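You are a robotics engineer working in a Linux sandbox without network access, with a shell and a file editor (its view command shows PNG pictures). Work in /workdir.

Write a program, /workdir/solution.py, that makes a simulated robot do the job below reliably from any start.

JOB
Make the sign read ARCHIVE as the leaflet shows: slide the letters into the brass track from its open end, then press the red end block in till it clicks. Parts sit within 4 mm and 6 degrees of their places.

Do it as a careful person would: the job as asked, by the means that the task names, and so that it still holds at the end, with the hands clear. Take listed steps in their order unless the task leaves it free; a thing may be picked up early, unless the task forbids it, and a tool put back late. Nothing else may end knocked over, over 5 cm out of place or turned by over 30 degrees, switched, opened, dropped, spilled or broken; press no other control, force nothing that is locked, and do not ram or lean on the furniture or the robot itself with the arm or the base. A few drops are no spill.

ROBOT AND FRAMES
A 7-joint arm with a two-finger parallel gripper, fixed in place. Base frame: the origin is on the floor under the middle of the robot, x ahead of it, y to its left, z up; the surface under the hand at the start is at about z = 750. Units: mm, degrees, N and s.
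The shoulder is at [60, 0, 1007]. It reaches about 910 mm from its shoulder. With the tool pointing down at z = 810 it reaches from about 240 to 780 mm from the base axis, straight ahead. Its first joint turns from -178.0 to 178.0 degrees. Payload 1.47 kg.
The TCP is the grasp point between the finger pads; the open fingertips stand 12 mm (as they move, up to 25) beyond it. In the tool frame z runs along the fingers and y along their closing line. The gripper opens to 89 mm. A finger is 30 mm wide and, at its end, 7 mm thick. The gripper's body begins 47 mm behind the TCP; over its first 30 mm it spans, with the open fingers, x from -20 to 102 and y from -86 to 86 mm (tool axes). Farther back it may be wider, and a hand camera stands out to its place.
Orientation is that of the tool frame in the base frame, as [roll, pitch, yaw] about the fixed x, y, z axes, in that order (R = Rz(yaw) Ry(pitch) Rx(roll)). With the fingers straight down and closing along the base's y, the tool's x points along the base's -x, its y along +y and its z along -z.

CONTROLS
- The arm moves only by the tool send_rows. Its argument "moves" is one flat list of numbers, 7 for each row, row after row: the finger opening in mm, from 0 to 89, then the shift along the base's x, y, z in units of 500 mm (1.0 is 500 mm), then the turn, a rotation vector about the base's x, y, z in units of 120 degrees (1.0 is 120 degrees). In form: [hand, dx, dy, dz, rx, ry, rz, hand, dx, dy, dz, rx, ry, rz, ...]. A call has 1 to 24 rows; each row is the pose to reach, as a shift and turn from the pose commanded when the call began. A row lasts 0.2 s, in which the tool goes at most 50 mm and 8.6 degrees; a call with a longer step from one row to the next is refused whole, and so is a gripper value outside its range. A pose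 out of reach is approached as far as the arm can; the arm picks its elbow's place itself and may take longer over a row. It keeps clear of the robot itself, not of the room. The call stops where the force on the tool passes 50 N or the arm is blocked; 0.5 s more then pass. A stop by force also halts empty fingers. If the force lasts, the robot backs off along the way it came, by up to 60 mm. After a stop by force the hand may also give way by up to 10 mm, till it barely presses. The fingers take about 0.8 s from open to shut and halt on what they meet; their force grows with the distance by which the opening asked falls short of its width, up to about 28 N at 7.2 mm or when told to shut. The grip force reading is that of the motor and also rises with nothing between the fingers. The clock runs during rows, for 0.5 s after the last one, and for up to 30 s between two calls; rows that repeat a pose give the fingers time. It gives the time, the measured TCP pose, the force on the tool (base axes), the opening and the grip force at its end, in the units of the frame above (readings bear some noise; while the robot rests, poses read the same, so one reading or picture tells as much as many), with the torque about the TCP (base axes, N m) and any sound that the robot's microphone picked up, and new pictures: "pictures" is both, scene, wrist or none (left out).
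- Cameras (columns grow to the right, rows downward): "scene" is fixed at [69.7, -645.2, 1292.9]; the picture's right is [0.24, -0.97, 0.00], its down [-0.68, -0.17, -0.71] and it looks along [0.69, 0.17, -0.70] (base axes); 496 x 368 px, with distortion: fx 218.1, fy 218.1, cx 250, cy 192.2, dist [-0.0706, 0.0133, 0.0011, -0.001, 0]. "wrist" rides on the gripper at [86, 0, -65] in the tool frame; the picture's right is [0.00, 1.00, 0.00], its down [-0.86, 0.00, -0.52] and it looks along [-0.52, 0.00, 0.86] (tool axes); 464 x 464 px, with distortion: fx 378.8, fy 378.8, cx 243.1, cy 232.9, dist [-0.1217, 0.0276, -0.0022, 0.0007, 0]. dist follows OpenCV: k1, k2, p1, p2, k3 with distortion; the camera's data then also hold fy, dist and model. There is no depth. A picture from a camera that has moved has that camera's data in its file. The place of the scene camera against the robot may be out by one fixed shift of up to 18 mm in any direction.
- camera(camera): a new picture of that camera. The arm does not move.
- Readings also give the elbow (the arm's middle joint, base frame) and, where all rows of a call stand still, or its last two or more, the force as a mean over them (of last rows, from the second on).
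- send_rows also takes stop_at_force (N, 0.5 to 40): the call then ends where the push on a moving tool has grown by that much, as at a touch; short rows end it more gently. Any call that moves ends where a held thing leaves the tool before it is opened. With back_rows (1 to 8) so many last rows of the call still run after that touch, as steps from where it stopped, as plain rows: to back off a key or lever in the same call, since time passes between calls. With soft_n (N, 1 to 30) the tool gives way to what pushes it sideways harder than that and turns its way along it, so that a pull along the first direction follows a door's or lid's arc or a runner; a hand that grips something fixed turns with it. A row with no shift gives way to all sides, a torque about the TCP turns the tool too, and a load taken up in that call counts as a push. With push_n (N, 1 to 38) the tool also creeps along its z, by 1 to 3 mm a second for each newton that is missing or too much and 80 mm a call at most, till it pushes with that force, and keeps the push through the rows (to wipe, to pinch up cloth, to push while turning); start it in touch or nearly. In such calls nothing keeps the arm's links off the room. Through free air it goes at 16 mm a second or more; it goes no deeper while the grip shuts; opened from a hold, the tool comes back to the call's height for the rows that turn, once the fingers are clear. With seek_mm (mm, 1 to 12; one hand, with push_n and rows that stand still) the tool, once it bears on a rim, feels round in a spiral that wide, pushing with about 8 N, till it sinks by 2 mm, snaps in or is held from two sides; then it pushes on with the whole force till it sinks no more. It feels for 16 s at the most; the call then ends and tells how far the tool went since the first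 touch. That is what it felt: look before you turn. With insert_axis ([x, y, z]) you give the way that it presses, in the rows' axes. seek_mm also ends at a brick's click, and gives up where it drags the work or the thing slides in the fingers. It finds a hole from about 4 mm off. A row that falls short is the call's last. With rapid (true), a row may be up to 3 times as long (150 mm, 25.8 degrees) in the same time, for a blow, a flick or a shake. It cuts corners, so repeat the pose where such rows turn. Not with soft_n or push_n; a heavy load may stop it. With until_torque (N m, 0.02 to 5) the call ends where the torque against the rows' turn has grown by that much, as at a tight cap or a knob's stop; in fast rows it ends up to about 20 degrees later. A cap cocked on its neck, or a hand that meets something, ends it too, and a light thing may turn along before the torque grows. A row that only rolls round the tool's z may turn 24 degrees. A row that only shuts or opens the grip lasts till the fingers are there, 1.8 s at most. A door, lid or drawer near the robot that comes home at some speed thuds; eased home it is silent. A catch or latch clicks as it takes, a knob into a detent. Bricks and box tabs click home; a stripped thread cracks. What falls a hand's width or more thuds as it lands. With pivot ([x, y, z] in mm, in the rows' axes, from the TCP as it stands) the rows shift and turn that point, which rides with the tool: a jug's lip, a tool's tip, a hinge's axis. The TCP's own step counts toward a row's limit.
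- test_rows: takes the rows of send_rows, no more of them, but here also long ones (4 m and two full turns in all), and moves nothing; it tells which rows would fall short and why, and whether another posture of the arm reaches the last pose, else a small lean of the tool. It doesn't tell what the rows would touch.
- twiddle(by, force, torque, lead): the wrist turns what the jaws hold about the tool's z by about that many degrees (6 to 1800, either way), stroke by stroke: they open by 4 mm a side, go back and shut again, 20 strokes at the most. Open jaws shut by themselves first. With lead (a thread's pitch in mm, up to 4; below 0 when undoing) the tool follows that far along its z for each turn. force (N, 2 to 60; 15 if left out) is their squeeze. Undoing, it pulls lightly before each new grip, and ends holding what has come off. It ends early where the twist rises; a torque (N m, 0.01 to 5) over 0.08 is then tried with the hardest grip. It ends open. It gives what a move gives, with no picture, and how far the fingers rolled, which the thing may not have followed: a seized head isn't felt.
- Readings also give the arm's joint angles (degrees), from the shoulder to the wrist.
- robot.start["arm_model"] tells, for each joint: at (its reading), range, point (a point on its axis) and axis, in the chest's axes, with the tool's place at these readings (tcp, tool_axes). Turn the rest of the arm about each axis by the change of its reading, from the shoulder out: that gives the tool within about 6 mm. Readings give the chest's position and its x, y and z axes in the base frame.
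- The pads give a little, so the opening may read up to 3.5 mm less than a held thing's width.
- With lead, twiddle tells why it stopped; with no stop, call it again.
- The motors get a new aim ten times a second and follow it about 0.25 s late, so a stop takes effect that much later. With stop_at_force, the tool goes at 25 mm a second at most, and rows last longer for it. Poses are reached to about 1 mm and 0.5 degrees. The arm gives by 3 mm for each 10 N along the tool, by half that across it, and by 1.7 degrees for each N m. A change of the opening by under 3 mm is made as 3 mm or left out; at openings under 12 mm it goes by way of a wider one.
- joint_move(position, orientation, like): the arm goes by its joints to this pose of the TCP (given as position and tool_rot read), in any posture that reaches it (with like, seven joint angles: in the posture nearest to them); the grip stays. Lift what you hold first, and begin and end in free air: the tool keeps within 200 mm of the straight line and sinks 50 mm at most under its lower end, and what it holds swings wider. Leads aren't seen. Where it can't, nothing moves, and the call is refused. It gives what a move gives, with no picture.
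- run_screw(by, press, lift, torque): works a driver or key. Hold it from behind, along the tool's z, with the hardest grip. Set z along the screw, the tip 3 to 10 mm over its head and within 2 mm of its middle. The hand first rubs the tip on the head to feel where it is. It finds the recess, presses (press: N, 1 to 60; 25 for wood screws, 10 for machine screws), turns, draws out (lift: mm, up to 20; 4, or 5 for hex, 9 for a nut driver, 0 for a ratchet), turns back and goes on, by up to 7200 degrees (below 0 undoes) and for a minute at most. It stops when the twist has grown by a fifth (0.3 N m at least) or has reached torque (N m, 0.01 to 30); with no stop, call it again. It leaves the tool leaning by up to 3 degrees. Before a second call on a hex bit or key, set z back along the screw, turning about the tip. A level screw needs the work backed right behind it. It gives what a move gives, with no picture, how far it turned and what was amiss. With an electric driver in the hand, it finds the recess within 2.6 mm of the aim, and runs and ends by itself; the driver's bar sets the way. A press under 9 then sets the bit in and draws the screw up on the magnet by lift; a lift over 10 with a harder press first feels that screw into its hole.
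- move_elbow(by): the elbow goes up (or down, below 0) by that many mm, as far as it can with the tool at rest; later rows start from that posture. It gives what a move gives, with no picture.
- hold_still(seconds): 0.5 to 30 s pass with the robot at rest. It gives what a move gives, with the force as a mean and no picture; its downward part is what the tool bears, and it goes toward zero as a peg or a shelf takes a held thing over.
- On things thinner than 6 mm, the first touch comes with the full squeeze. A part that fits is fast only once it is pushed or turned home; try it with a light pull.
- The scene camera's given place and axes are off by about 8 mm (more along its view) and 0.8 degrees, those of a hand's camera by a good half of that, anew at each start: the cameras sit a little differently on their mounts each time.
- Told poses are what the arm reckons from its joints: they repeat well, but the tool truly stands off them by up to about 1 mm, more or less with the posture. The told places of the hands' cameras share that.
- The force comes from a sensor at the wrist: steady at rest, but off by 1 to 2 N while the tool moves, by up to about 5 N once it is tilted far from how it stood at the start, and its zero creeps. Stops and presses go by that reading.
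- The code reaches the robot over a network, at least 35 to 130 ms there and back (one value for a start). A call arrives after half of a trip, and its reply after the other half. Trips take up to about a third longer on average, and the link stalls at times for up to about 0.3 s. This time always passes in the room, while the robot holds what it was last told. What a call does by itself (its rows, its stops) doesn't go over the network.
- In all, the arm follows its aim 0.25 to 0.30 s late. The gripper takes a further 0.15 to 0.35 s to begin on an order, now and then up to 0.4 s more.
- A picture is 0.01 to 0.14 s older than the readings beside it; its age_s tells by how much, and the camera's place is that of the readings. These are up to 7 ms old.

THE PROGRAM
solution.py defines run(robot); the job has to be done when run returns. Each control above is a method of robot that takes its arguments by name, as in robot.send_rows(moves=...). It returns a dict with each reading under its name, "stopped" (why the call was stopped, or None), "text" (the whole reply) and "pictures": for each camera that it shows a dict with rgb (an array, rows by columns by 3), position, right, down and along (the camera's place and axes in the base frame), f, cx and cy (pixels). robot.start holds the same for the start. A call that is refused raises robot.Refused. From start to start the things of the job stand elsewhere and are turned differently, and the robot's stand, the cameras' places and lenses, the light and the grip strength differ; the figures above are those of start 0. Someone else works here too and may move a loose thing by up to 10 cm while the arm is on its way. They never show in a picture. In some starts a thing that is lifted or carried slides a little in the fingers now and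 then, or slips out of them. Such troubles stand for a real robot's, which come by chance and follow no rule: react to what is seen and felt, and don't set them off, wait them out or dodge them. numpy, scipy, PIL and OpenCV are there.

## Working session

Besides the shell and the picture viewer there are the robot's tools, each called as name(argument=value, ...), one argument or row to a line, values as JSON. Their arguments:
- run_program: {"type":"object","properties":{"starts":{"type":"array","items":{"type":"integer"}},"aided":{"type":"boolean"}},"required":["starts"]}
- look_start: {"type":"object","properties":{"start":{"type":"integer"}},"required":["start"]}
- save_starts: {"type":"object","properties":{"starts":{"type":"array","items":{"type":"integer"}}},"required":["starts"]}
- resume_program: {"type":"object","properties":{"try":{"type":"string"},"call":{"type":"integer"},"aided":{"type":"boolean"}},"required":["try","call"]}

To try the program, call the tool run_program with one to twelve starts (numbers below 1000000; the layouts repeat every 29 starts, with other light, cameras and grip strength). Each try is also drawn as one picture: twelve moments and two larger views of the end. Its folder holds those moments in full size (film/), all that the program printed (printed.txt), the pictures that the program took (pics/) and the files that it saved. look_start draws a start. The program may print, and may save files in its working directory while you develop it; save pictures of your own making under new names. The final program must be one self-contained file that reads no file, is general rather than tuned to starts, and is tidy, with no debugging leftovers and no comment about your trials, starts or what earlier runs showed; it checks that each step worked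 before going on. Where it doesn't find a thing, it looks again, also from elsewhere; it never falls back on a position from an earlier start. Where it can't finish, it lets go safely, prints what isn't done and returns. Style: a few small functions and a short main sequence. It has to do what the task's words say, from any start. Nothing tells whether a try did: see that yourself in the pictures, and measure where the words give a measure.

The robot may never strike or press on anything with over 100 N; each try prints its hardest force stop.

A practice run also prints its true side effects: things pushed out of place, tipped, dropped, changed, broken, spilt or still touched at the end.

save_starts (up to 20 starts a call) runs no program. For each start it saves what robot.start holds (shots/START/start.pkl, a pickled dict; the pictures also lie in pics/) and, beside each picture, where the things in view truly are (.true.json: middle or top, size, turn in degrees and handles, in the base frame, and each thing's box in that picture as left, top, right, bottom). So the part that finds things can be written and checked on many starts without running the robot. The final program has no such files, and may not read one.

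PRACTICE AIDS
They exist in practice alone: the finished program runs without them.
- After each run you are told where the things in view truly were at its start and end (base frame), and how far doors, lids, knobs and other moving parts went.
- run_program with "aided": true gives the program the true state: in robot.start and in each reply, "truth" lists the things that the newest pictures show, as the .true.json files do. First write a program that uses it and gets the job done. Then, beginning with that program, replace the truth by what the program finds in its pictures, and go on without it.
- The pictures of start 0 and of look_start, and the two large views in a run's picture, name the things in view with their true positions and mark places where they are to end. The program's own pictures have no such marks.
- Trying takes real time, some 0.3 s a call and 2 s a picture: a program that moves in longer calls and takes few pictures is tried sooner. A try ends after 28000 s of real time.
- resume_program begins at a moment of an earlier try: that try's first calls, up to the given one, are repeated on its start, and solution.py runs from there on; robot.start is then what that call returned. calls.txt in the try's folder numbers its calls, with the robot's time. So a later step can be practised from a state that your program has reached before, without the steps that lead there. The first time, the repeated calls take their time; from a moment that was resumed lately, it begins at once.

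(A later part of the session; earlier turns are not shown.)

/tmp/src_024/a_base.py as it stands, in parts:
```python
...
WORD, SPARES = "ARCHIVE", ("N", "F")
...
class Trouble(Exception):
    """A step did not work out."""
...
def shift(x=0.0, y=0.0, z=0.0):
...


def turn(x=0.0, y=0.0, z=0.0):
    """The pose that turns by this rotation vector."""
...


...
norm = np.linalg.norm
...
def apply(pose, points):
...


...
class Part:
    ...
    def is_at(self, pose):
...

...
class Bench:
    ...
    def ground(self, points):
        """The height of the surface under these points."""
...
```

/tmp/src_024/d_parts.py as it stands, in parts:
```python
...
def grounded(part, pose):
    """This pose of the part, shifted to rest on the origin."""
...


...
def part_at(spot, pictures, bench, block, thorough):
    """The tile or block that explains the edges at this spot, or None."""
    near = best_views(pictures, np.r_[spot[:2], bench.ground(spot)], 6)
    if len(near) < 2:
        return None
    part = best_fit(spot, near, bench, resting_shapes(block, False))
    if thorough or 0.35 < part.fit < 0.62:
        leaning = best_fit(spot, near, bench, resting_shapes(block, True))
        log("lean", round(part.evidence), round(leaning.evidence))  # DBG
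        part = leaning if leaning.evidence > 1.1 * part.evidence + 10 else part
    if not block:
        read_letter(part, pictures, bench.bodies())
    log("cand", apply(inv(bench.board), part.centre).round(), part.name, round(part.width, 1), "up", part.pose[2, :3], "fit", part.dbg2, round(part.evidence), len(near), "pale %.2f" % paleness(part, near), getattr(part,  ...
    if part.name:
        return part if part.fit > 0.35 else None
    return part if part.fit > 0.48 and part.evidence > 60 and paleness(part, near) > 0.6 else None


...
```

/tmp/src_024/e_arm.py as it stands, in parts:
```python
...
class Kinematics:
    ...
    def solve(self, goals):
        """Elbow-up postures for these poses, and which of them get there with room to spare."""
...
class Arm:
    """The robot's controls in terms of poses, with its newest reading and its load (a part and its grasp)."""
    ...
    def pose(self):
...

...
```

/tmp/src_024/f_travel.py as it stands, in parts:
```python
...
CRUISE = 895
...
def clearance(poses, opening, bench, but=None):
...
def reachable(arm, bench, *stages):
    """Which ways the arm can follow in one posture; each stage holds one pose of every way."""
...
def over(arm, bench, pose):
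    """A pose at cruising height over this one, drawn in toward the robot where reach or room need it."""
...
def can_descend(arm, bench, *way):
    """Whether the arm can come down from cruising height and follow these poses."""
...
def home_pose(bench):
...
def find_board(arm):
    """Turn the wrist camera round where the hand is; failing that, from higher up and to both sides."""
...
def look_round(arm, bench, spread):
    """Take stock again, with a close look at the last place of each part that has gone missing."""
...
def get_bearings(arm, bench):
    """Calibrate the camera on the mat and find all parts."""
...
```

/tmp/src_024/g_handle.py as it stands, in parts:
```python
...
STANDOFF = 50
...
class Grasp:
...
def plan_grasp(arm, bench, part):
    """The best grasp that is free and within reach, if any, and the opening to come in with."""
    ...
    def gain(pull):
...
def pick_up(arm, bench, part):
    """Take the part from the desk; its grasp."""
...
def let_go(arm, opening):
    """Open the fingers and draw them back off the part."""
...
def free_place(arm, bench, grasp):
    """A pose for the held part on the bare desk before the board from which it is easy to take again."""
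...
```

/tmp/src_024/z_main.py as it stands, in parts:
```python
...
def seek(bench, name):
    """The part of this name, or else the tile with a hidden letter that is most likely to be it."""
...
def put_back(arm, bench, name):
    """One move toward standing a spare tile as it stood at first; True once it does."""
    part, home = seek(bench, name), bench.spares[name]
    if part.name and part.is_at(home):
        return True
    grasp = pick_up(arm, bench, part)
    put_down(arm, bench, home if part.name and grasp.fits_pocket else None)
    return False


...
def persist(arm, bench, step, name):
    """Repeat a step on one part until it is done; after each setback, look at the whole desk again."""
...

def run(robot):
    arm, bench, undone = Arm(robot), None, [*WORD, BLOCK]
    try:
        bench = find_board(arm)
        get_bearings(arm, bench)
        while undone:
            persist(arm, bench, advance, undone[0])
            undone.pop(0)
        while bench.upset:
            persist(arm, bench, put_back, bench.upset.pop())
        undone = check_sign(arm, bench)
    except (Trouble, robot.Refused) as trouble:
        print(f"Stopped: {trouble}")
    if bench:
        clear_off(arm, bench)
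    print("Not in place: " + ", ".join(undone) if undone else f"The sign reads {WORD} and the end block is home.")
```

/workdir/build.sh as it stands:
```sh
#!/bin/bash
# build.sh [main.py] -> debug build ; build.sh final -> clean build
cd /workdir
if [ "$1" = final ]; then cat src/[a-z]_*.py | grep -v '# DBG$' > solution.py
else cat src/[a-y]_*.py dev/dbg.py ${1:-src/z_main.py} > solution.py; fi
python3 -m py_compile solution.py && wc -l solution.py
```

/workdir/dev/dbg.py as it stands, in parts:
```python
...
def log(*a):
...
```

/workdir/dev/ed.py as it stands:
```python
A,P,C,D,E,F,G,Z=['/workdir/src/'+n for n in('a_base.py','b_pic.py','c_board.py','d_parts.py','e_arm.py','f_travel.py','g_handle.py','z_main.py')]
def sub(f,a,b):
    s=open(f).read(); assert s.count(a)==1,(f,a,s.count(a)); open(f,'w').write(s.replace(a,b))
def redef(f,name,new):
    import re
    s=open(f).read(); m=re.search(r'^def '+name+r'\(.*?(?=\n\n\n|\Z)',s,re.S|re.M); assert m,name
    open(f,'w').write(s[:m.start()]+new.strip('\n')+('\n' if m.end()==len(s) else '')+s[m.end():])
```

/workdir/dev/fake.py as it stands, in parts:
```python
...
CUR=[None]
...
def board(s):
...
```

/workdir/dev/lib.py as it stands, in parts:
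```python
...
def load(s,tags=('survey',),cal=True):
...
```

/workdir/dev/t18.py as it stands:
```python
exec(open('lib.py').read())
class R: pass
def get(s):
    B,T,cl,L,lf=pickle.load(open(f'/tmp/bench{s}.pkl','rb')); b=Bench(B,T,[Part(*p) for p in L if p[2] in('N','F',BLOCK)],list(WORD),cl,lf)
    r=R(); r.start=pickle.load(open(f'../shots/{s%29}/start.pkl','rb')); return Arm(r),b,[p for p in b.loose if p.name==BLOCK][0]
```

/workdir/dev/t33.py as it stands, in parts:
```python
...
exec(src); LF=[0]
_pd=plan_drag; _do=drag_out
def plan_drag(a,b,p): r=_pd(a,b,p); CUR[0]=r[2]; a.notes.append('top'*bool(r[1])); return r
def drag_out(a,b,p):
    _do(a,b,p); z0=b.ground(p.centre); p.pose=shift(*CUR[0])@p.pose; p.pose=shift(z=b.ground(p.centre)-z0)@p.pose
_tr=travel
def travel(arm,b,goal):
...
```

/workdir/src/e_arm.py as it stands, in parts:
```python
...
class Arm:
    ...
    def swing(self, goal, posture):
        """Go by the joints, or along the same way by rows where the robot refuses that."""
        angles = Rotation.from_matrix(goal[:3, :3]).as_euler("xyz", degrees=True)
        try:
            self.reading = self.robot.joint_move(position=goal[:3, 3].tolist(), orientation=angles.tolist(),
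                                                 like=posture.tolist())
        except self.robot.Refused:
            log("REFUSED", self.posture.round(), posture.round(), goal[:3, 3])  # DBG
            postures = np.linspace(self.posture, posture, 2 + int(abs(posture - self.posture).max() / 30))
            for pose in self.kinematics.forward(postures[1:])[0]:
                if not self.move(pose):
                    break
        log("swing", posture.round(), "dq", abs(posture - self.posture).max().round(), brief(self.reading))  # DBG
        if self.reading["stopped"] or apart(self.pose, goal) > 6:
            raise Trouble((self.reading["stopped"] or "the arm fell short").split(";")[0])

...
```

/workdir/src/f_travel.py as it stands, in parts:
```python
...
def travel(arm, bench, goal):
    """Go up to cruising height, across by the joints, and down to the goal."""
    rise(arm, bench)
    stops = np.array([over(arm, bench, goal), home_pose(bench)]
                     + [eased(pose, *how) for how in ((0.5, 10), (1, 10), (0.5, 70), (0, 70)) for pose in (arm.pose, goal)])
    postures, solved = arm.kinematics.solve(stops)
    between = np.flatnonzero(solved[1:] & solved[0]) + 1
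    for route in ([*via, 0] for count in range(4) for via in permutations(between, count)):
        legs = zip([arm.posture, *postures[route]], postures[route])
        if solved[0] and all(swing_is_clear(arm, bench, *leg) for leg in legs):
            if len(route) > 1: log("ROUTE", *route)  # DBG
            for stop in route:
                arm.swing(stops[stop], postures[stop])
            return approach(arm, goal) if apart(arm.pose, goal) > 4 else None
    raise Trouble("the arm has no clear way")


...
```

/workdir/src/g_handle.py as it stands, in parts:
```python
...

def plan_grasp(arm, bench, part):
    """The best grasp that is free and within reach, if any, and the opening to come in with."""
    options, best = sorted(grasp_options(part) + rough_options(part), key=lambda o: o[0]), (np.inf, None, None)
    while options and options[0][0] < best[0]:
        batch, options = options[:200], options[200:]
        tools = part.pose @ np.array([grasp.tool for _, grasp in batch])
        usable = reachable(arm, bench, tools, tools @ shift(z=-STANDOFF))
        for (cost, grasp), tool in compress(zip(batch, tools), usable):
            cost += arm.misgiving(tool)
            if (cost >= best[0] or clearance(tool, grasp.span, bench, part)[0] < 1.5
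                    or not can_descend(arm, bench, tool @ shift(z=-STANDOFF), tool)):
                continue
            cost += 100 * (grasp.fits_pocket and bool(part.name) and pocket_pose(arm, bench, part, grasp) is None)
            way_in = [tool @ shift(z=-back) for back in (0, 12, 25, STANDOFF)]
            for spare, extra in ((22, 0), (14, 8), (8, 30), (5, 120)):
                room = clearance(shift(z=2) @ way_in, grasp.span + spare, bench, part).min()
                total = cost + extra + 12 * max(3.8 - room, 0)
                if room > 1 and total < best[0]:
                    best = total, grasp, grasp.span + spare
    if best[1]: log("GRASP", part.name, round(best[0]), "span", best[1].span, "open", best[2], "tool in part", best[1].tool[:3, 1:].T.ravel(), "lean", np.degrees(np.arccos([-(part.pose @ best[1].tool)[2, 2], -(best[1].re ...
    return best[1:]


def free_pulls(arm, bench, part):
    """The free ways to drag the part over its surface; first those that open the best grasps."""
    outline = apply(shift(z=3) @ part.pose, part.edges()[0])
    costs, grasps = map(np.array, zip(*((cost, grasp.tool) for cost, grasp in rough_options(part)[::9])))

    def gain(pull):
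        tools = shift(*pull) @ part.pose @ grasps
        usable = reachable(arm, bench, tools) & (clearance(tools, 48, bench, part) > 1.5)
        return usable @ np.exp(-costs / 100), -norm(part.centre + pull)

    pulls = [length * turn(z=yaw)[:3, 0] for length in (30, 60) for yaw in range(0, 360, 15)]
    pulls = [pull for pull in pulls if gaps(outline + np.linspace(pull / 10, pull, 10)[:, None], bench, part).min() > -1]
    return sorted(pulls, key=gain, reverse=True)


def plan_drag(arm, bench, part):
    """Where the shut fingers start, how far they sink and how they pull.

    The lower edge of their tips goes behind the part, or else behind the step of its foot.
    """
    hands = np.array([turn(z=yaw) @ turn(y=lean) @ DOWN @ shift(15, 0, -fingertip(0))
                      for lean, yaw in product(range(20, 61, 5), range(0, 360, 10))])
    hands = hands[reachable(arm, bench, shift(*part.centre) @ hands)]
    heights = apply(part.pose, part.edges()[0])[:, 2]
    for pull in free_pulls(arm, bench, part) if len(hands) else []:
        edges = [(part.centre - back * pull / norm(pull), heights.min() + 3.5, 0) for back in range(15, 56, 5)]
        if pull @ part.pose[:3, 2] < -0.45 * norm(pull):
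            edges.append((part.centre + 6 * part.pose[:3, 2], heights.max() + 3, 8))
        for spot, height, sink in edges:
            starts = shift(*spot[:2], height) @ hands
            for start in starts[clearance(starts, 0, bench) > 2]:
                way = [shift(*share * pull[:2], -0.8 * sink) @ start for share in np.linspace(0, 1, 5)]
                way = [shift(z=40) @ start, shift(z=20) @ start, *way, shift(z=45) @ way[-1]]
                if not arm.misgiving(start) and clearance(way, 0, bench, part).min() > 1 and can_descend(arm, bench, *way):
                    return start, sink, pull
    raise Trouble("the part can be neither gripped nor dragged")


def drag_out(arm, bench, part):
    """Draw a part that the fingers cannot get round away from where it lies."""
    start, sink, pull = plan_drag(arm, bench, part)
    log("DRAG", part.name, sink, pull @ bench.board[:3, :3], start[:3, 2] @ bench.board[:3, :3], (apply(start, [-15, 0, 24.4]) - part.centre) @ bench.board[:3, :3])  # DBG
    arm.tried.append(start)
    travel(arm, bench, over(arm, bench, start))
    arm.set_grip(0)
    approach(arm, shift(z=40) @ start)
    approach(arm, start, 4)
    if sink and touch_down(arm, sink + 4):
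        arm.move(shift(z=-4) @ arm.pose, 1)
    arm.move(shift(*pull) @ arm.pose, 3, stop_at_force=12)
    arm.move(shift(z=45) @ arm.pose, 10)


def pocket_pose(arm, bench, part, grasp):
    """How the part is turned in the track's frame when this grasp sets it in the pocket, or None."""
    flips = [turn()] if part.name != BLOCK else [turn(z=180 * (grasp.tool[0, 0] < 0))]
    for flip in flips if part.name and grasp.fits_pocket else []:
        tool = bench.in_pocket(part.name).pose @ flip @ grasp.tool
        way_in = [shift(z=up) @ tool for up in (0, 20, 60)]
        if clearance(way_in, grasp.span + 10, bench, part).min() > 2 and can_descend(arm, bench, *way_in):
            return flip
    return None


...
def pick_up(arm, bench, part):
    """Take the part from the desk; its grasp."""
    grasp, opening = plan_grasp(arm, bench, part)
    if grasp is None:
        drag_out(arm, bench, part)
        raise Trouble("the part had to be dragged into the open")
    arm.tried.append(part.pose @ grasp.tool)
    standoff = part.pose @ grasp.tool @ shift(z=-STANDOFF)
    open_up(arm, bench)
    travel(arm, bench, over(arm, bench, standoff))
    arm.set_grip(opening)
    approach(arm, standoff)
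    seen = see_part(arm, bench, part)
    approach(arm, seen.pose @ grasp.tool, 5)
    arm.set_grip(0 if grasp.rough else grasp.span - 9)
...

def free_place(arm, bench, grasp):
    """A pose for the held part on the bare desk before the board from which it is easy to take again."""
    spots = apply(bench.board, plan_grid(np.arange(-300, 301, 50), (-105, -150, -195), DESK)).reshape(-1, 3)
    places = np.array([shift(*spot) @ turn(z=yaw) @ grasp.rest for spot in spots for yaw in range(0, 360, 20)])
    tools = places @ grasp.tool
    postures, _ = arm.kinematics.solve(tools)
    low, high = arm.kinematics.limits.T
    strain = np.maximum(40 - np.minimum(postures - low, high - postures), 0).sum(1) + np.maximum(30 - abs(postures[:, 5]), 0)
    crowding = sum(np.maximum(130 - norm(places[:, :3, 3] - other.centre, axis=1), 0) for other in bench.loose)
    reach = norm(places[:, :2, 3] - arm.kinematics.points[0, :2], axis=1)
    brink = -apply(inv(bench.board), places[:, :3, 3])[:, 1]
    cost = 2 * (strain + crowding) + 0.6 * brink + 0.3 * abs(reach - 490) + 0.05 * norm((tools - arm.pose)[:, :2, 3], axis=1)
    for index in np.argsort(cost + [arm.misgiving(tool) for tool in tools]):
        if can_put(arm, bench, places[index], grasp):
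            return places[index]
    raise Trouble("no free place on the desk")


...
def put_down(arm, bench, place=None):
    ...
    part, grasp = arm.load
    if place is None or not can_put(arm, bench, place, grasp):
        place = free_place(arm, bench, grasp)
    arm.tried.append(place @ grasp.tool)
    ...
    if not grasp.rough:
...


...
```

```bash
cd /workdir/dev; cat > /tmp/e8.py <<'E'
exec(open('/workdir/dev/ed.py').read())
redef(F,'eased','''
def eased(pose, share, back, higher):
    """A pose back toward the wrist and higher up, with this share of the hand's lean taken out."""
    axis = np.cross(pose[:3, 2], [0, 0, -1])
    lean = np.degrees(np.arctan2(norm(axis), -pose[2, 2]))
    easier = turn(*share * lean * axis / (norm(axis) + 1e-9)) @ pose
    easier[:3, 3] = *(pose[:2, 3] - back * pose[:2, 2]), CRUISE + higher
    return easier
''')
sub(F,'''    stops = np.array([over(arm, bench, goal), home_pose(bench)]
                     + [eased(pose, *how) for how in ((0.5, 10), (1, 10), (0.5, 70), (0, 70)) for pose in (arm.pose, goal)])
''','''    detours = product(((0.5, 60, 10), (1, 120, 10), (0, 120, 10), (0.5, 60, 70), (0, 0, 70)), (arm.pose, goal))
    stops = np.array([over(arm, bench, goal), home_pose(bench)] + [eased(pose, *how) for how, pose in detours])
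''')
sub(G,'''def plan_grasp(arm, bench, part):
    """The best grasp that is free and within reach, if any, and the opening to come in with."""''','''def plan_grasp(arm, bench, part, margin):
    """The best grasp within reach that is free by this margin and the opening to come in with, or None."""''')
sub(G,"bench, part)[0] < 1.5\n","bench, part)[0] < margin + 0.5\n")
sub(G,"if room > 1 and total","if room > margin and total")
sub(G,"    return best[1:]\n","    return best[1] and best[1:]\n")
sub(G,'''    grasp, opening = plan_grasp(arm, bench, part)
    if grasp is None:
        drag_out(arm, bench, part)
        raise Trouble("the part had to be dragged into the open")
''','''    grasp, opening = plan_grasp(arm, bench, part, 1) or make_do(arm, bench, part)
''')
sub(G,'''    raise Trouble("the part can be neither gripped nor dragged")''','    return None')
sub(G,'how far they sink and how they pull.','how far they sink and how they pull, or None.')
sub(G,'''def drag_out(arm, bench, part):
    """Draw a part that the fingers cannot get round away from where it lies."""
    start, sink, pull = plan_drag(arm, bench, part)
    log("DRAG", part.name, sink, pull @ bench.board[:3, :3], start[:3, 2] @ bench.board[:3, :3], (apply(start, [-15, 0, 24.4]) - part.centre) @ bench.board[:3, :3])  # DBG
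''','''def drag(arm, bench, start, sink, pull):
    log("DRAG", sink, pull @ bench.board[:3, :3], start[:3, 2] @ bench.board[:3, :3])  # DBG
''')
sub(G,'''def pocket_pose(''','''def make_do(arm, bench, part):
    """Drag a part that is hemmed in into the open; failing that, a grasp that may brush what is near."""
    way_out = plan_drag(arm, bench, part)
    if way_out:
        drag(arm, bench, *way_out)
        raise Trouble("the part had to be dragged into the open")
    tight = plan_grasp(arm, bench, part, -1.5) or plan_grasp(arm, bench, part, -4)
    if not tight:
        raise Trouble("the part can be neither gripped nor dragged")
    return tight


def pocket_pose(''')
sub(G,'''        return usable @ np.exp(-costs / 100), -norm(part.centre + pull)
''','''        return usable @ np.exp(-costs / 100)
''')
sub(G,'''    return sorted(pulls, key=gain, reverse=True)
''','''    gains = np.array([gain(pull) for pull in pulls])
    return [pulls[index] for index in np.argsort(-gains) if gains[index] > 0]
''')
sub(G,'"""The free ways to drag the part over its surface; first those that open the best grasps."""','"""The free ways to drag the part over its surface that open up a grasp, the best first."""')
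E
python3 /tmp/e8.py; python3 - <<'E'
s=open('t33.py').read()
a=s.index('_pd=plan_drag'); b=s.index('_tr=travel')
s=s[:a]+'''_md=make_do; _do=drag
def make_do(a,b,p): CUR[0]=p; r=_md(a,b,p); a.notes.append('tight'); return r
def drag(a,b,start,sink,pull):
    p=CUR[0]; a.notes.append('top'*bool(sink)); _do(a,b,start,sink,pull); z0=b.ground(p.centre); p.pose=shift(*pull)@p.pose; p.pose=shift(z=b.ground(p.centre)-z0)@p.pose
'''+s[b:]
open('t33.py','w').write(s)
E
(timeout 1500 python3 t33.py 1 70 > /tmp/o1 2>&1 &  timeout 1500 python3 t33.py 3 70 > /tmp/o2 2>&1; wait)
```

```text
Still running in the background as job /tmp/bash_jobs.1000/0409bf9ea831 (pid 7865).
```

```bash
cat /tmp/bash_jobs.1000/0409bf9ea831/std*; cat /tmp/o1 /tmp/o2 | cut -c1-200; cd /workdir
```

```text
12 end block rest 2 [251. 201.] 14 r 794 1 the part can be neither gripped nor dragged
18 end block rest 2 [315. 182.] 123 r 869 ok4dragtop
8 end block rest 2 [297. 177.] 71 r 815 ok4dragtop
15 end block rest 2 [270. 192.] 138 r 752 ok4dragtop
4 end block rest 2 [316. 150.] 98 r 844 ok4dragtop
2 end block rest 2 [295.  86.] 77 r 782 ok4drag
6 end block rest 2 [215. 213.] -146 r 835 ok3tight
{'1 the part can be neither gripped nor dragged': 1, 'ok3': 54, 'ok4': 3, 'ok2': 6, 'ok4dragtop': 4, 'ok4drag': 1, 'ok3tight': 1} 651
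26 end block rest 2 [250. 210.] -77 r 803 ok3tight
22 end block rest 2 [206. 188.] 85 r 854 ok3tight
8 end block rest 2 [264. 223.] -157 r 843 ok4topdrag
6 end block rest 2 [260. 208.] -178 r 850 ok4topdrag
14 end block rest 2 [286. 202.] 171 r 814 ok4topdrag
18 end block rest 2 [289. 209.] -149 r 875 ok3topdrag
20 end block rest 2 [265. 212.] -24 r 788 1 the part can be neither gripped nor dragged
18 end block rest 2 [258. 177.] -148 r 830 ok3tight
{'ok3': 56, 'ok3tight': 3, 'ok2': 5, 'ok4topdrag': 3, 'ok4': 1, 'ok3topdrag': 1, '1 the part can be neither gripped nor dragged': 1} 675
```

```bash
cd /workdir; cat > /tmp/e9.py <<'E'
exec(open('/workdir/dev/ed.py').read())
sub(E,'''.split(";")[0])''','''.split(";")[0].split(": ")[-1])''')
sub(Z,'''            persist(arm, bench, advance, undone[0])
            undone.pop(0)
        while bench.upset:
            persist(arm, bench, put_back, bench.upset.pop())
''','''            persist(arm, bench, put_back if undone[0] in SPARES else advance, undone[0])
            undone = undone[1:] or sorted(bench.upset)
''')
sub(Z,'''    if part.name and part.is_at(home):
''','''    if part.name and part.is_at(home):
        bench.upset.discard(name)
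''')
E
python3 /tmp/e9.py; python3 - <<'E'
s=open('src/z_main.py').read()
s=s[:s.index('def run(robot)')]+'''
def run(robot):
    arm = Arm(robot); bench = find_board(arm); get_bearings(arm, bench)
    rng = np.random.default_rng(int(abs(arm.mount[0, 3]) * 1000))
    other = [p for p in bench.loose if p.name in tuple("RCHVE")][0]
    for part, (x, y, z), tilt in ((seek(bench, "N"), (-115, 92, 772), 35), (seek(bench, "F"), (140, 90, 772), 35), (other, (80, 0, 800), 20)):
        try:
            pick_up(arm, bench, part)
            for _ in range(200):
                pose = bench.board @ shift(x, y, z) @ grounded(part, turn(z=rng.uniform(0, 360)) @ part.pose @ turn(x=tilt * rng.choice([-1, 1])))
                tool = pose @ arm.load[1].tool
                if clearance(tool, 70, bench)[0] > 5 and can_descend(arm, bench, tool): break
            travel(arm, bench, tool); let_go(arm, 60)
        except Trouble as t: print(t); arm.load = None
    look_round(arm, bench, 0); print(bench.upset)
    undone = ["A"]
    while undone:
        persist(arm, bench, put_back if undone[0] in SPARES else advance, undone[0])
        undone = undone[1:] or sorted(bench.upset)
    look_round(arm, bench, 0); print(bench.upset)
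'''
open('dev/x8.py','w').write(s)
E
./build.sh dev/x8.py
```

```text
1664 solution.py
```

run_program(
  starts=[24,27],
  aided=true,
)

```text
start 24: the program crashed; ended at 1528 s after 850 calls; force stops 0; side effects: none; picture: runs/025_start24/film.png
truly, at the start (base frame, mm): letter a tile middle [460.0, -568.0, 782.0], turned -99.0 degrees; letter r tile middle [112.0, -731.0, 770.0], turned 6.0 degrees; letter c tile middle [364.0, -333.0, 763.0], turned -52.0 degrees; letter h tile middle [185.0, -712.0, 782.0], turned -1.0 degrees; letter i tile middle [357.0, -619.0, 782.0], turned -135.0 degrees; letter v tile middle [435.0, -264.0, 758.0], turned -169.0 degrees; letter e tile middle [601.0, -331.0, 758.0], turned -32.0 degrees; end block middle [335.0, -640.0, 770.0], turned -44.0 degrees
truly, at the end (base frame, mm): letter a tile middle [392.0, -447.0, 805.0], turned -135.0 degrees; letter r tile middle [112.0, -731.0, 770.0], turned 6.0 degrees; letter c tile middle [218.0, -471.0, 770.0], turned -140.0 degrees; letter h tile middle [185.0, -712.0, 782.0], turned -1.0 degrees; letter i tile middle [357.0, -619.0, 782.0], turned -135.0 degrees; letter v tile middle [435.0, -264.0, 758.0], turned -169.0 degrees; letter e tile middle [601.0, -331.0, 758.0], turned -32.0 degrees; end block middle [335.0, -640.0, 770.0], turned -44.0 degrees; letter f tile middle [101.0, -608.0, 758.0], turned -18.0 degrees; sign base middle [327.0, -511.0, 785.0], turned -135.0 degrees; sign parts board middle [364.0, -548.0, 764.0], turned -135.0 degrees; letter n tile middle [471.0, -509.0, 782.0], turned 166.0 degrees; stationery drawer middle [257.0, -328.0, 637.0], slid to 0.0 (shut 0.0, open 270.0); white-clipped folder middle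 [142.0, -983.0, 763.0], turned -143.0 degrees; white-clipped folder cover middle [129.0, -987.0, 766.0], turned to -0.0 degrees (shut 0.0, open 182.0)
truly, parts that move: stationery drawer slides from 0 (shut) to 270 (open) mm: 0 at the start, 0 to 0 on the way, 0 at the end; white-clipped folder cover turns from 0 (shut) to 182 (open) degrees: -0 at the start, -0 to -0 on the way, -0 at the end; navy folder cover turns from 0 (shut) to 182 (open) degrees: -0 at the start, -0 to -0 on the way, -0 at the end; manila folder cover turns from 0 (shut) to 182 (open) degrees: -0 at the start, -0 to -0 on the way, -0 at the end
{'F', 'N'}
F: the held thing left the tool; looking again
Traceback (most recent call last):
  File "solution.py", line 1662, in run
    persist(arm, bench, put_back if undone[0] in SPARES else advance, undone[0])
    ~~~~~~~^^^^^^^^^^^^^^^^^^^^^^^^^^^^^^^^^^^^^^^^^^^^^^^^^^^^^^^^^^^^^^^^^^^^^
  File "solution.py", line 1609, in persist
    raise Trouble(f"{name} could not be put in place")
<run_path>.Trouble: F could not be put in place

start 27: the program crashed; ended at 1431 s after 792 calls; force stops 0; side effects: none; picture: runs/025_start27/film.png
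truly, at the start (base frame, mm): letter a tile middle [537.0, -464.0, 782.0], turned -64.0 degrees; letter c tile middle [430.0, -328.0, 758.0], turned -112.0 degrees; letter h tile middle [282.0, -561.0, 782.0], turned 58.0 degrees; letter i tile middle [498.0, -498.0, 782.0], turned 135.0 degrees; letter v tile middle [569.0, -221.0, 770.0], turned 122.0 degrees; letter e tile middle [704.0, -300.0, 782.0], turned -125.0 degrees; sign base middle [469.0, -440.0, 785.0], turned -135.0 degrees; sign parts board middle [506.0, -477.0, 764.0], turned -135.0 degrees; letter n tile middle [615.0, -431.0, 782.0], turned -135.0 degrees; letter f tile middle [442.0, -604.0, 782.0], turned -135.0 degrees; stationery drawer middle [399.0, -257.0, 637.0], slid to 0.0 (shut 0.0, open 270.0); sign leaflet middle [674.0, -634.0, 883.0], turned -137.0 degrees
truly, at the end (base frame, mm): letter a tile middle [534.0, -376.0, 805.0], turned -135.0 degrees; letter c tile middle [430.0, -328.0, 758.0], turned -112.0 degrees; letter h tile middle [282.0, -561.0, 782.0], turned 58.0 degrees; letter i tile middle [498.0, -498.0, 782.0], turned 135.0 degrees; letter v tile middle [323.0, -441.0, 758.0], turned -100.0 degrees; letter e tile middle [704.0, -300.0, 782.0], turned -125.0 degrees; letter f tile middle [573.0, -189.0, 770.0], turned 41.0 degrees; letter n tile middle [611.0, -433.0, 782.0], turned 146.0 degrees; sign base middle [469.0, -440.0, 785.0], turned -135.0 degrees; index card middle [834.0, -240.0, 751.0], turned -132.0 degrees; stationery drawer middle [399.0, -257.0, 637.0], slid to 0.0 (shut 0.0, open 270.0); sign parts board middle [506.0, -477.0, 764.0], turned -135.0 degrees; rubber stamp middle [912.0, -304.0, 789.0], turned -130.0 degrees; goods board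 middle [634.0, -155.0, 529.0], turned -135.0 degrees
truly, parts that move: stationery drawer slides from 0 (shut) to 270 (open) mm: 0 at the start, 0 to 0 on the way, 0 at the end; white-clipped folder cover turns from 0 (shut) to 182 (open) degrees: -0 at the start, -0 to -0 on the way, -0 at the end; manila folder cover turns from 0 (shut) to 182 (open) degrees: -0 at the start, -0 to -0 on the way, -0 at the end; navy folder cover turns from 0 (shut) to 182 (open) degrees: -0 at the start, -0 to -0 on the way, -0 at the end
{'F', 'N'}
A: the part is not in the fingers; looking again
F: the held thing left the tool; looking again
F: the part is not in the fingers; looking again
Traceback (most recent call last):
  File "solution.py", line 1662, in run
    persist(arm, bench, put_back if undone[0] in SPARES else advance, undone[0])
    ~~~~~~~^^^^^^^^^^^^^^^^^^^^^^^^^^^^^^^^^^^^^^^^^^^^^^^^^^^^^^^^^^^^^^^^^^^^^
  File "solution.py", line 1609, in persist
    raise Trouble(f"{name} could not be put in place")
<run_path>.Trouble: F could not be put in place
```

```bash
cd /workdir/runs; for d in 025*; do echo $d; grep "DRAG\|GRASP\|TROUBLE\|^SLID" $d/log.txt | sed 's/tool in part.*lean/lean/; s/\(\.[0-9]\)[0-9]\{5,\}/\1/g' | cut -c1-130 | uniq; done; cd ../dev; python3 t21.py 025 | head -20
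```

```text
025_start24
GRASP N 29 span 12 open 34 lean [1. 0. 0.]
GRASP F 29 span 12 open 34 lean [1. 0. 0.]
GRASP C 175 span 12 open 34 lean [19. 70.  0.]
GRASP C 85 span 12 open 34 lean [60. 30.  0.]
GRASP A 29 span 12 open 34 lean [0. 0. 0.]
SLID A True 0.2
GRASP None 31 span 12 open 34 lean [10. 10.  0.]
GRASP F 29 span 12 open 34 lean [0. 0. 0.]
GRASP F 32 span 12 open 34 lean [0. 0. 0.]
GRASP F 34 span 12 open 34 lean [0. 0. 0.]
GRASP F 32 span 12 open 34 lean [0. 0. 0.]
GRASP F 34 span 12 open 34 lean [0. 0. 0.]
GRASP F 32 span 12 open 34 lean [0. 0. 0.]
GRASP F 29 span 12 open 34 lean [0. 0. 0.]
TROUBLE F the held thing left the tool
025_start27
GRASP N 29 span 12 open 34 lean [1. 0. 0.]
GRASP F 29 span 12 open 34 lean [1. 0. 0.]
GRASP V 29 span 12 open 34 lean [0. 0. 0.]
GRASP None 254 span 30 open 52 lean [19.  5. 95.]
TROUBLE A the part is not in the fingers
GRASP A 29 span 12 open 34 lean [1. 0. 0.]
SLID A True 1.7
GRASP F 29 span 12 open 34 lean [0. 0. 0.]
TROUBLE F the held thing left the tool
GRASP F 193 span 22 open 44 lean [25. 70.  0.]
GRASP F 29 span 12 open 34 lean [0. 0. 0.]
GRASP F 32 span 12 open 34 lean [0. 0. 0.]
GRASP F 29 span 12 open 34 lean [0. 0. 0.]
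GRASP F 32 span 12 open 34 lean [0. 0. 0.]
GRASP F 29 span 12 open 34 lean [0. 0. 0.]
GRASP F 34 span 12 open 34 lean [0. 0. 0.]
GRASP F 29 span 12 open 34 lean [0. 0. 0.]
TROUBLE F the part is not in the fingers
start24 pic 72 C [ 79.  -1. 805.] tilt 90 yaw 241.0 C err 1
start24 pic 72 N [-104.   99.  782.] tilt 0 yaw 301.0 N err 1
start24 pic 72 F [137. 101. 782.] tilt 0 yaw 194.0 None err 1
start27 pic 66 V [ 81. -26. 792.] tilt 114 yaw 354.0 None err 1
start27 pic 66 N [-105.   94.  782.] tilt 0 yaw 281.0 N err 1
start27 pic 66 F [155.  92. 782.] tilt 0 yaw 282.0 F err 1
start27 pic 101 V [ 104. -104.  758.] tilt 95 yaw 35.0 V err 1
start27 pic 150 F [-212. -131.  758.] tilt 95 yaw 155.0 F err 2
```

```bash
cd /workdir/dev; grep "^GRASP F" ../runs/025_start24/log.txt | cut -c1-150 | head -4; python3 t17.py 025_start24 025_start27; cat > t39.py <<'E'
exec(open('t18.py').read())
for s in (24,27):
    arm,b,_=get(s)
    for nm in 'NF':
        p=[p for p in b.loose if p.name==nm][0]; g,o=plan_grasp(arm,b,p,1); b2=replace(b,loose=[q for q in b.loose if q is not p])
        for flip in (0,180):
            tool=p.pose@g.tool@turn(z=flip); way=np.array([tool, tool @ shift(z=-STANDOFF), shift(z=40) @ tool, shift(z=CRUISE - tool[2, 3]) @ tool])
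            print(nm,flip,reachable(arm,b2,*way),arm.kinematics.solve(tool)[0],clearance(shift(z=6)@way,28,b2))
E
python3 t39.py | cut -c1-200; grep "^cand.* F 22\|^PUT" ../runs/025_start24/log.txt | tail -14 | cut -c1-80
```

```text
GRASP F 29 span 12 open 34 tool in part [ 0.  1.  0.  0.  0. -1. -0.  0. 43.] lean [1. 0. 0.]
GRASP F 29 span 12 open 34 tool in part [ 0. -1.  0.  0.  0. -1. -0.  0. 43.] lean [0. 0. 0.]
GRASP F 29 span 12 open 34 tool in part [ 0.  1.  0.  0.  0. -1. -0.  0. 43.] lean [0. 0. 0.]
GRASP F 29 span 12 open 34 tool in part [ 0. -1.  0.  0.  0. -1. -0.  0. 43.] lean [0. 0. 0.]
24 leaflet -44.0 [('end block', [86.0, 96.0, 770.0]), (None, [-251.0, -99.0, 757.0]), (None, [308.0, 3.0, 771.0]), (None, [-96.0, 37.0, 771.0])] [array([-0.01,  1.  , -0.01,  0.15,  0.02,  0.99,  0.99,  0.01, -0.15])]
27 leaflet -8.0 [('end block', [214.0, 129.0, 770.0]), (None, [-52.0, -107.0, 758.0])] [array([-0.79,  0.62,  0.01,  0.12,  0.14,  0.98,  0.6 ,  0.77, -0.19])]
GRASP N 29 span 12 open 34 tool in part [ 0.  1.  0.  0.  0. -1. -0.  0. 43.] lean [1. 0. 0.]
N 0 [ True] [[-50.07  45.25  -0.63  78.43   0.66  55.75 -95.38]] [23.49 62.8  56.99 93.61]
N 180 [ True] [[-50.08  45.28  -0.63  78.37   0.66  55.77  84.62]] [23.49 62.8  56.99 93.61]
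GRASP F 29 span 12 open 34 tool in part [ 0.  1.  0.  0.  0. -1. -0.  0. 43.] lean [1. 0. 0.]
F 0 [False] [[ -70.37   65.28   -0.29   42.44    0.5    71.57 -115.8 ]] [24.39 66.03 56.65 94.47]
F 180 [False] [[-70.37  65.37  -0.29  42.27   0.5   71.65  64.2 ]] [24.39 66.03 56.65 94.47]
GRASP N 29 span 12 open 34 tool in part [ 0.  1.  0.  0.  0. -1. -0.  0. 43.] lean [1. 0. 0.]
N 0 [ True] [[-37.26  59.69  -0.85  52.64   0.34  67.17 -82.52]] [23.96 63.15 57.23 93.68]
N 180 [ True] [[-37.27  59.71  -0.85  52.61   0.34  67.19  97.47]] [23.96 63.15 57.23 93.68]
GRASP F 29 span 12 open 34 tool in part [ 0.  1.  0.  0.  0. -1. -0.  0. 43.] lean [1. 0. 0.]
F 0 [False] [[ -57.57   64.83   -0.51   43.27    0.86   71.32 -102.55]] [24.2  68.52 59.84 93.94]
F 180 [False] [[-57.58  64.88  -0.51  43.19   0.86  71.36  77.44]] [24.2  68.52 59.84 93.94]
PUT [0.44 0.01 2.35]
cand [-101. -105.  770.] F 22 up [-0. -0.  1.] fit [0.75 0.8  0.81] 160 3 pale 0
PUT [-0.22 -0.45 -0.14]
cand [ -99. -105.  770.] F 22 up [0. 0. 1.] fit [0.76 0.85 0.84] 167 3 pale 0.78
PUT [-0.2  -0.34 -0.27]
cand [-100. -104.  770.] F 22 up [ 0. -0.  1.] fit [0.87 0.75 0.77] 165 3 pale 1
PUT [-0.48  0.65 -0.46]
cand [-100. -104.  770.] F 22 up [ 0.01 -0.    1.  ] fit [0.81 0.78 0.8 ] 164 3 
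PUT [-0.33 -0.06  0.12]
cand [ -99. -105.  770.] F 22 up [ 0. -0.  1.] fit [0.88 0.73 0.83] 174 3 pale 0
PUT [ 0.16 -0.8  -0.31]
cand [-100. -104.  770.] F 22 up [0. 0. 1.] fit [0.77 0.78 0.79] 159 3 pale 1.02
PUT [ 0.88 -0.04 -0.05]
cand [ 199. -104.  770.] F 22 up [ 0. -0.  1.] fit [0.88 0.76 0.74] 165 3 pale 0
```

```bash
cd /workdir; cat > /tmp/e10.py <<'E'
exec(open('/workdir/dev/ed.py').read())
redef(G,'can_put','''
def can_put(arm, bench, part, grasp, place):
    tool = place @ grasp.tool
    way = np.array([shift(z=40) @ tool, tool, tool @ shift(z=-STANDOFF)])
    return clearance(shift(z=6) @ way, grasp.span + 16, bench, part).min() > 6 and can_descend(arm, bench, *way)
''')
sub(G,"def free_place(arm, bench, grasp):","def free_place(arm, bench, part, grasp):")
sub(G,"can_put(arm, bench, places[index], grasp)","can_put(arm, bench, part, grasp, places[index])")
sub(G,'''not can_put(arm, bench, place, grasp):
        place = free_place(arm, bench, grasp)''','''not can_put(arm, bench, part, grasp, place):
        place = free_place(arm, bench, part, grasp)''')
sub(G,'''            cost += 100 * (grasp.fits_pocket and bool(part.name) and pocket_pose(arm, bench, part, grasp) is None)
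''','''            if grasp.fits_pocket and part.name in bench.spares:
                cost += 100 * (not can_put(arm, bench, part, grasp, bench.spares[part.name]))
            elif grasp.fits_pocket and part.name:
                cost += 100 * (pocket_pose(arm, bench, part, grasp) is None)
''')
E
python3 /tmp/e10.py; ./build.sh dev/x8.py
```

```text
1667 solution.py
```

run_program(
  starts=[24,23],
  aided=true,
)

```text
start 24: the program ran to its end; ended at 1253 s after 719 calls; force stops 0; side effects: none; picture: runs/026_start24/film.png
truly, at the start (base frame, mm): letter a tile middle [460.0, -568.0, 782.0], turned -99.0 degrees; letter r tile middle [112.0, -731.0, 770.0], turned 6.0 degrees; letter c tile middle [364.0, -333.0, 763.0], turned -52.0 degrees; letter h tile middle [185.0, -712.0, 782.0], turned -1.0 degrees; letter i tile middle [357.0, -619.0, 782.0], turned -135.0 degrees; letter v tile middle [435.0, -264.0, 758.0], turned -169.0 degrees; letter e tile middle [601.0, -331.0, 758.0], turned -32.0 degrees; end block middle [335.0, -640.0, 770.0], turned -44.0 degrees
truly, at the end (base frame, mm): letter a tile middle [393.0, -447.0, 805.0], turned -135.0 degrees; letter r tile middle [112.0, -731.0, 770.0], turned 6.0 degrees; letter c tile middle [364.0, -333.0, 763.0], turned -52.0 degrees; letter h tile middle [185.0, -712.0, 782.0], turned -1.0 degrees; letter i tile middle [357.0, -619.0, 782.0], turned -135.0 degrees; letter v tile middle [435.0, -264.0, 758.0], turned -169.0 degrees; letter e tile middle [215.0, -473.0, 770.0], turned -60.0 degrees; end block middle [335.0, -640.0, 770.0], turned -44.0 degrees; letter f tile middle [300.0, -675.0, 782.0], turned -135.0 degrees; white-clipped folder middle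 [142.0, -983.0, 763.0], turned -143.0 degrees; white-clipped folder cover middle [129.0, -987.0, 766.0], turned to -0.0 degrees (shut 0.0, open 182.0); navy folder middle [104.0, -1002.0, 752.0], turned -142.0 degrees; navy folder cover middle [92.0, -1008.0, 754.0], turned to -0.0 degrees (shut 0.0, open 182.0); sign base middle [328.0, -511.0, 785.0], turned -135.0 degrees; sign parts board middle [364.0, -548.0, 764.0], turned -135.0 degrees
truly, parts that move: stationery drawer slides from 0 (shut) to 270 (open) mm: 0 at the start, 0 to 0 on the way, 0 at the end; white-clipped folder cover turns from 0 (shut) to 182 (open) degrees: -0 at the start, -0 to -0 on the way, -0 at the end; navy folder cover turns from 0 (shut) to 182 (open) degrees: -0 at the start, -0 to -0 on the way, -0 at the end; manila folder cover turns from 0 (shut) to 182 (open) degrees: -0 at the start, -0 to -0 on the way, -0 at the end
{'N', 'F'}
A: the part does not go into the pocket; looking again
set()

start 23: the program ran to its end; ended at 691 s after 374 calls; force stops 0; side effects: none; picture: runs/026_start23/film.png
truly, at the start (base frame, mm): letter a tile middle [470.0, -570.0, 782.0], turned 11.0 degrees; letter r tile middle [170.0, -687.0, 782.0], turned 33.0 degrees; letter c tile middle [388.0, -398.0, 770.0], turned -90.0 degrees; letter h tile middle [151.0, -777.0, 770.0], turned -2.0 degrees; letter i tile middle [394.0, -607.0, 782.0], turned -163.0 degrees; letter v tile middle [474.0, -437.0, 782.0], turned 79.0 degrees; letter e tile middle [556.0, -421.0, 782.0], turned 169.0 degrees; end block middle [295.0, -814.0, 770.0], turned 45.0 degrees; sign base middle [363.0, -547.0, 785.0], turned -135.0 degrees; sign parts board middle [400.0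, -583.0, 764.0], turned -135.0 degrees; stationery drawer middle [292.0, -363.0, 637.0], slid to 0.0 (shut 0.0, open 270.0)
truly, at the end (base frame, mm): letter a tile middle [428.0, -482.0, 805.0], turned -135.0 degrees; letter r tile middle [465.0, -298.0, 770.0], turned 60.0 degrees; letter c tile middle [388.0, -398.0, 770.0], turned -90.0 degrees; letter h tile middle [151.0, -777.0, 770.0], turned -2.0 degrees; letter i tile middle [394.0, -607.0, 782.0], turned -163.0 degrees; letter v tile middle [474.0, -437.0, 782.0], turned 79.0 degrees; letter e tile middle [556.0, -421.0, 782.0], turned 169.0 degrees; end block middle [295.0, -814.0, 770.0], turned 45.0 degrees; letter f tile middle [352.0, -693.0, 782.0], turned -135.0 degrees; white-clipped folder middle [207.0, -1003.0, 763.0], turned -137.0 degrees; manila folder cover middle [175.0, -1011.0, 759.0], turned to -0.0 degrees (shut 0.0, open 182.0); white-clipped folder cover middle [194.0, -1009.0, 766.0], turned to -0.0 degrees (shut 0.0, open 182.0); navy folder middle [171.0, -1026.0, 752.0], turned -136.0 degrees; navy folder cover middle [159.0, -1033.0, 754.0], turned to -0.0 degrees (shut 0.0, open 182.0); sign base middle [363.0, -547.0, 785.0], turned -135.0 degrees; sign parts board middle [400.0, -583.0, 764.0], turned -135.0 degrees
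truly, parts that move: stationery drawer slides from 0 (shut) to 270 (open) mm: 0 at the start, 0 to 0 on the way, 0 at the end; white-clipped folder cover turns from 0 (shut) to 182 (open) degrees: -0 at the start, -0 to -0 on the way, -0 at the end; manila folder cover turns from 0 (shut) to 182 (open) degrees: -0 at the start, -0 to -0 on the way, -0 at the end; navy folder cover turns from 0 (shut) to 182 (open) degrees: -0 at the start, -0 to -0 on the way, -0 at the end
the arm has no clear way
{'N'}
set()
```

```bash
cd /workdir/runs; for d in 026*; do echo $d; grep "DRAG\|GRASP\|TROUBLE\|^SLID" $d/log.txt | sed 's/tool in part.*lean/lean/; s/\(\.[0-9]\)[0-9]\{5,\}/\1/g' | cut -c1-130 | uniq; done; cd ../dev; python3 t21.py 026 | head -20
```

```text
026_start23
GRASP N 29 span 12 open 34 lean [1. 0. 0.]
GRASP F 46 span 12 open 34 lean [30. 30.  0.]
GRASP R 29 span 12 open 34 lean [0. 0. 0.]
GRASP None 29 span 12 open 34 lean [1. 0. 0.]
GRASP A 29 span 12 open 34 lean [0. 0. 0.]
SLID A True 0.2
GRASP N 29 span 12 open 34 lean [0. 0. 0.]
026_start24
GRASP N 29 span 12 open 34 lean [1. 0. 0.]
GRASP F 29 span 12 open 34 lean [1. 0. 0.]
GRASP E 192 span 24 open 46 lean [25. 70.  0.]
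GRASP E 197 span 24 open 46 lean [26. 70.  0.]
GRASP A 29 span 12 open 34 lean [0. 0. 0.]
TROUBLE A the part does not go into the pocket
GRASP A 29 span 12 open 34 lean [0. 0. 0.]
SLID A True 1.1
GRASP None 31 span 12 open 34 lean [10. 10.  0.]
GRASP F 29 span 12 open 34 lean [0. 0. 0.]
GRASP None 193 span 31 open 53 lean [25. 70.  0.]
GRASP N 29 span 12 open 34 lean [0. 0. 0.]
start23 pic 69 R [ 73.  -1. 812.] tilt 0 yaw 264.0 R err 1
start23 pic 69 N [-101.  100.  782.] tilt 0 yaw 308.0 N err 1
start23 pic 69 F [111.  95. 782.] tilt 0 yaw 0.0 F err 1
start23 pic 120 R [-248. -104.  770.] tilt 0 yaw 195.0 R err 0
start23 pic 120 N [-110.   96.  782.] tilt 0 yaw 1.0 N err 1
start24 pic 72 E [ 84.   4. 799.] tilt 95 yaw 119.0 E err 1
start24 pic 72 N [-121.   87.  770.] tilt 95 yaw 296.0 None err 1
start24 pic 72 F [138. 105. 782.] tilt 0 yaw 180.0 None err 1
start24 pic 123 A [ 199. -103.  770.] tilt 0 yaw 355.0 A err 1
start24 pic 123 E [  52. -107.  770.] tilt 0 yaw 75.0 E err 1
start24 pic 185 N [-110.   96.  782.] tilt 0 yaw 0.0 N err 1
start24 pic 185 F [135.  96. 782.] tilt 0 yaw 0.0 F err 2
```

```bash
cd /workdir/runs; cp -r ../src /tmp/src_026; awk '/^GRASP A/{f++} f==1||f==2' 026_start24/log.txt | grep "^SEAT\|^TRACK\|^HOLD\|^PRE\|^SIGN\|TROUBLE\|^PUT\|^SLID" | cut -c1-130 | head -36; awk '/^GRASP A/{f++} f==1' 026_start24/log.txt | grep "^pic" | head -4
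```

```text
PRE [0.9  0.67 0.68] 52 [ 0.41 -0.12  0.11] [-0.11  0.49 -1.05]
HOLD False [0.39 0.64 0.3 ] 0.83 [ 0.66 -1.04  1.  ] -0.4
HOLD True [0.39 0.68 0.3 ] 0.88 [-0.25 -1.04  2.35] 0.1
HOLD True [0.56 0.61 0.26] 0.85 [ 0.73 -0.46 -0.65] 0.0
HOLD False [0.45 0.62 0.23] 0.84 [-0.01 -0.49  0.3 ] 0.3
TRACK [0.8  0.61 0.  ] [90.06  1.    0.  ] [0.   0.   0.24]
SEAT (0, 0) [-0.67  0.3   6.59] [0.5 0.1 1.1]
SEAT (0, 0.8) [0.18 1.01 6.39] [0.8 0.1 1.4]
SEAT (0, -0.8) [-0.31 -1.11  5.79] [0.2 0.2 0.7]
SEAT (1, 0) [0.96 0.22 6.39] [0.7 0.1 1.4]
SEAT (-1, 0) [-1.15 -0.46  6.21] [0.5 0.6 0.5]
SEAT (1, 0.8) [1.03 0.86 6.59] [0.5 0.2 1.6]
SEAT (-1, -0.8) [-0.59 -0.83  5.89] [ 0.2 -0.1  1.1]
SEAT (1, -0.8) [ 1.24 -1.12  5.39] [0.3 0.3 0.7]
SEAT (-1, 0.8) [-1.16  1.08  6.29] [0.2 0.  1.3]
SEAT (2, 0) [ 2.03 -0.88  5.71] [0.4 0.7 0.9]
SEAT (-2, 0) [-2.79  0.31  6.39] [0.3 0.1 0.9]
SEAT (0, 1.6) [-0.38  1.72  6.29] [0.6 0.  1.4]
SEAT (0, -1.6) [ 0.24 -1.83  4.49] [0.5 0.4 0.2]
SEAT (0, 0) [0.11 0.65 6.29] [0.5 0.  1.3]
HOLD True [0.23 0.7  0.17] 0.9 [-0.04 -0.27 -0.01] 0.3
HOLD False [0.23 0.7  0.17] 0.9 [-0.04 -0.27 -0.01] 0.3
PUT [ 0.54 -0.6  -0.2 ]
TROUBLE A the part does not go into the pocket
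SIGN [0.68 0.53 0.  ] [0.32 0.39 0.01] [0.   0.   0.05]
PRE [0.91 0.79 0.77] 62 [ 0.06  0.75 -0.01] [0.16 0.02 0.21]
HOLD True [0.66 0.76 0.49] 1.1 [-0.34 -0.34 -0.13] -0.8
HOLD True [0.64 0.81 0.41] 1.14 [-0.25  0.38 -0.17] -0.6
TRACK [0.62 0.84 0.  ] [89.73  0.61  0.  ] [0.   0.   0.08]
SEAT (0, 0) [-0.06 -0.08  0.08] [1.2 0.2 1.6]
SLID A True 1.1
PRE [0.77 0.75 0.63] 38 [-0.13  0.7   0.  ] [0.06 0.02 0.53]
HOLD True [0.29 0.82 0.36] 1.07 [-0.4  -0.07 -0.61] -0.5
PUT [-0.48 -0.61 -0.61]
PRE [0.89 0.8  0.63] 49 [-0.65 -0.43  0.02] [-0.06 -0.02  0.12]
HOLD False [0.36 0.75 0.42] 1.0 [-0.54 -0.27 -0.11] -1.4
pic 90
pic 91
pic 92
pic 93
```

```bash
cd /workdir/runs; python3 - <<'E'
import glob,re,numpy as np
rows=[]
for f in sorted(glob.glob('01[349]*/log.txt')+glob.glob('02[056]*/log.txt')):
    seq=[];hold=[];name=None
    for l in list(open(f))+['STEP']:
        if l.startswith('GRASP'): name=l.split()[1]; hold=[]
        if l.startswith('HOLD True'): hold.append(float(re.findall(r'\[(.*?)\]',l)[1].split()[1]))
        if l.startswith('SEAT'): seq.append((re.search(r'\(.*?\)',l)[0],[float(x) for x in re.findall(r'\[(.*?)\]',l)[0].split()],[float(x) for x in re.findall(r'\[(.*?)\]',l)[1].split()]))
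        if l.startswith('STEP') and seq:
            rows.append((sum(hold[:2]),len(seq)))
            if len(seq)>1: print(f[:12],name,len(seq),seq[-1][:2],'first',seq[0][1],'hold y',hold[:2])
            seq=[]
r=np.array(rows); print(len(r),np.percentile(abs(r[:,0]),[50,80,95,100]))
E
```

```text
013_start2/l A 4 ('(1, 0)', [0.76, 0.16, -0.09]) first [0.27, -0.69, 5.61] hold y [0.43, -0.1]
014_start42/ V 4 ('(1, 0)', [1.39, 0.52, 0.58]) first [-0.03, 0.45, 6.98] hold y [0.16, 0.05]
019_start5/l I 2 ('(0, 0.8)', [0.04, 0.25, -0.04]) first [-0.15, 0.39, 4.96] hold y [-0.05, -0.04]
019_start5/l E 3 ('(0, -0.8)', [0.04, -0.69, 0.48]) first [0.11, 0.01, 5.28] hold y [0.59, -0.07]
020_start65/ R 3 ('(0, -0.8)', [0.3, -0.88, -0.59]) first [-0.14, 0.04, 5.21] hold y [-0.18, -0.52]
020_start65/ V 2 ('(0, 0.8)', [0.67, 0.3, 5.47]) first [0.29, 0.13, 4.86] hold y [-0.48, -0.3]
020_start66/ H 3 ('(0, -0.8)', [0.07, -0.64, 2.73]) first [-0.07, 0.13, 5.13] hold y [-0.16, 0.2]
026_start24/ A 14 ('(0, 0)', [0.11, 0.65, 6.29]) first [-0.67, 0.3, 6.59] hold y [-1.04, -0.46]
182 [0.41  0.8   1.138 1.56 ]
```

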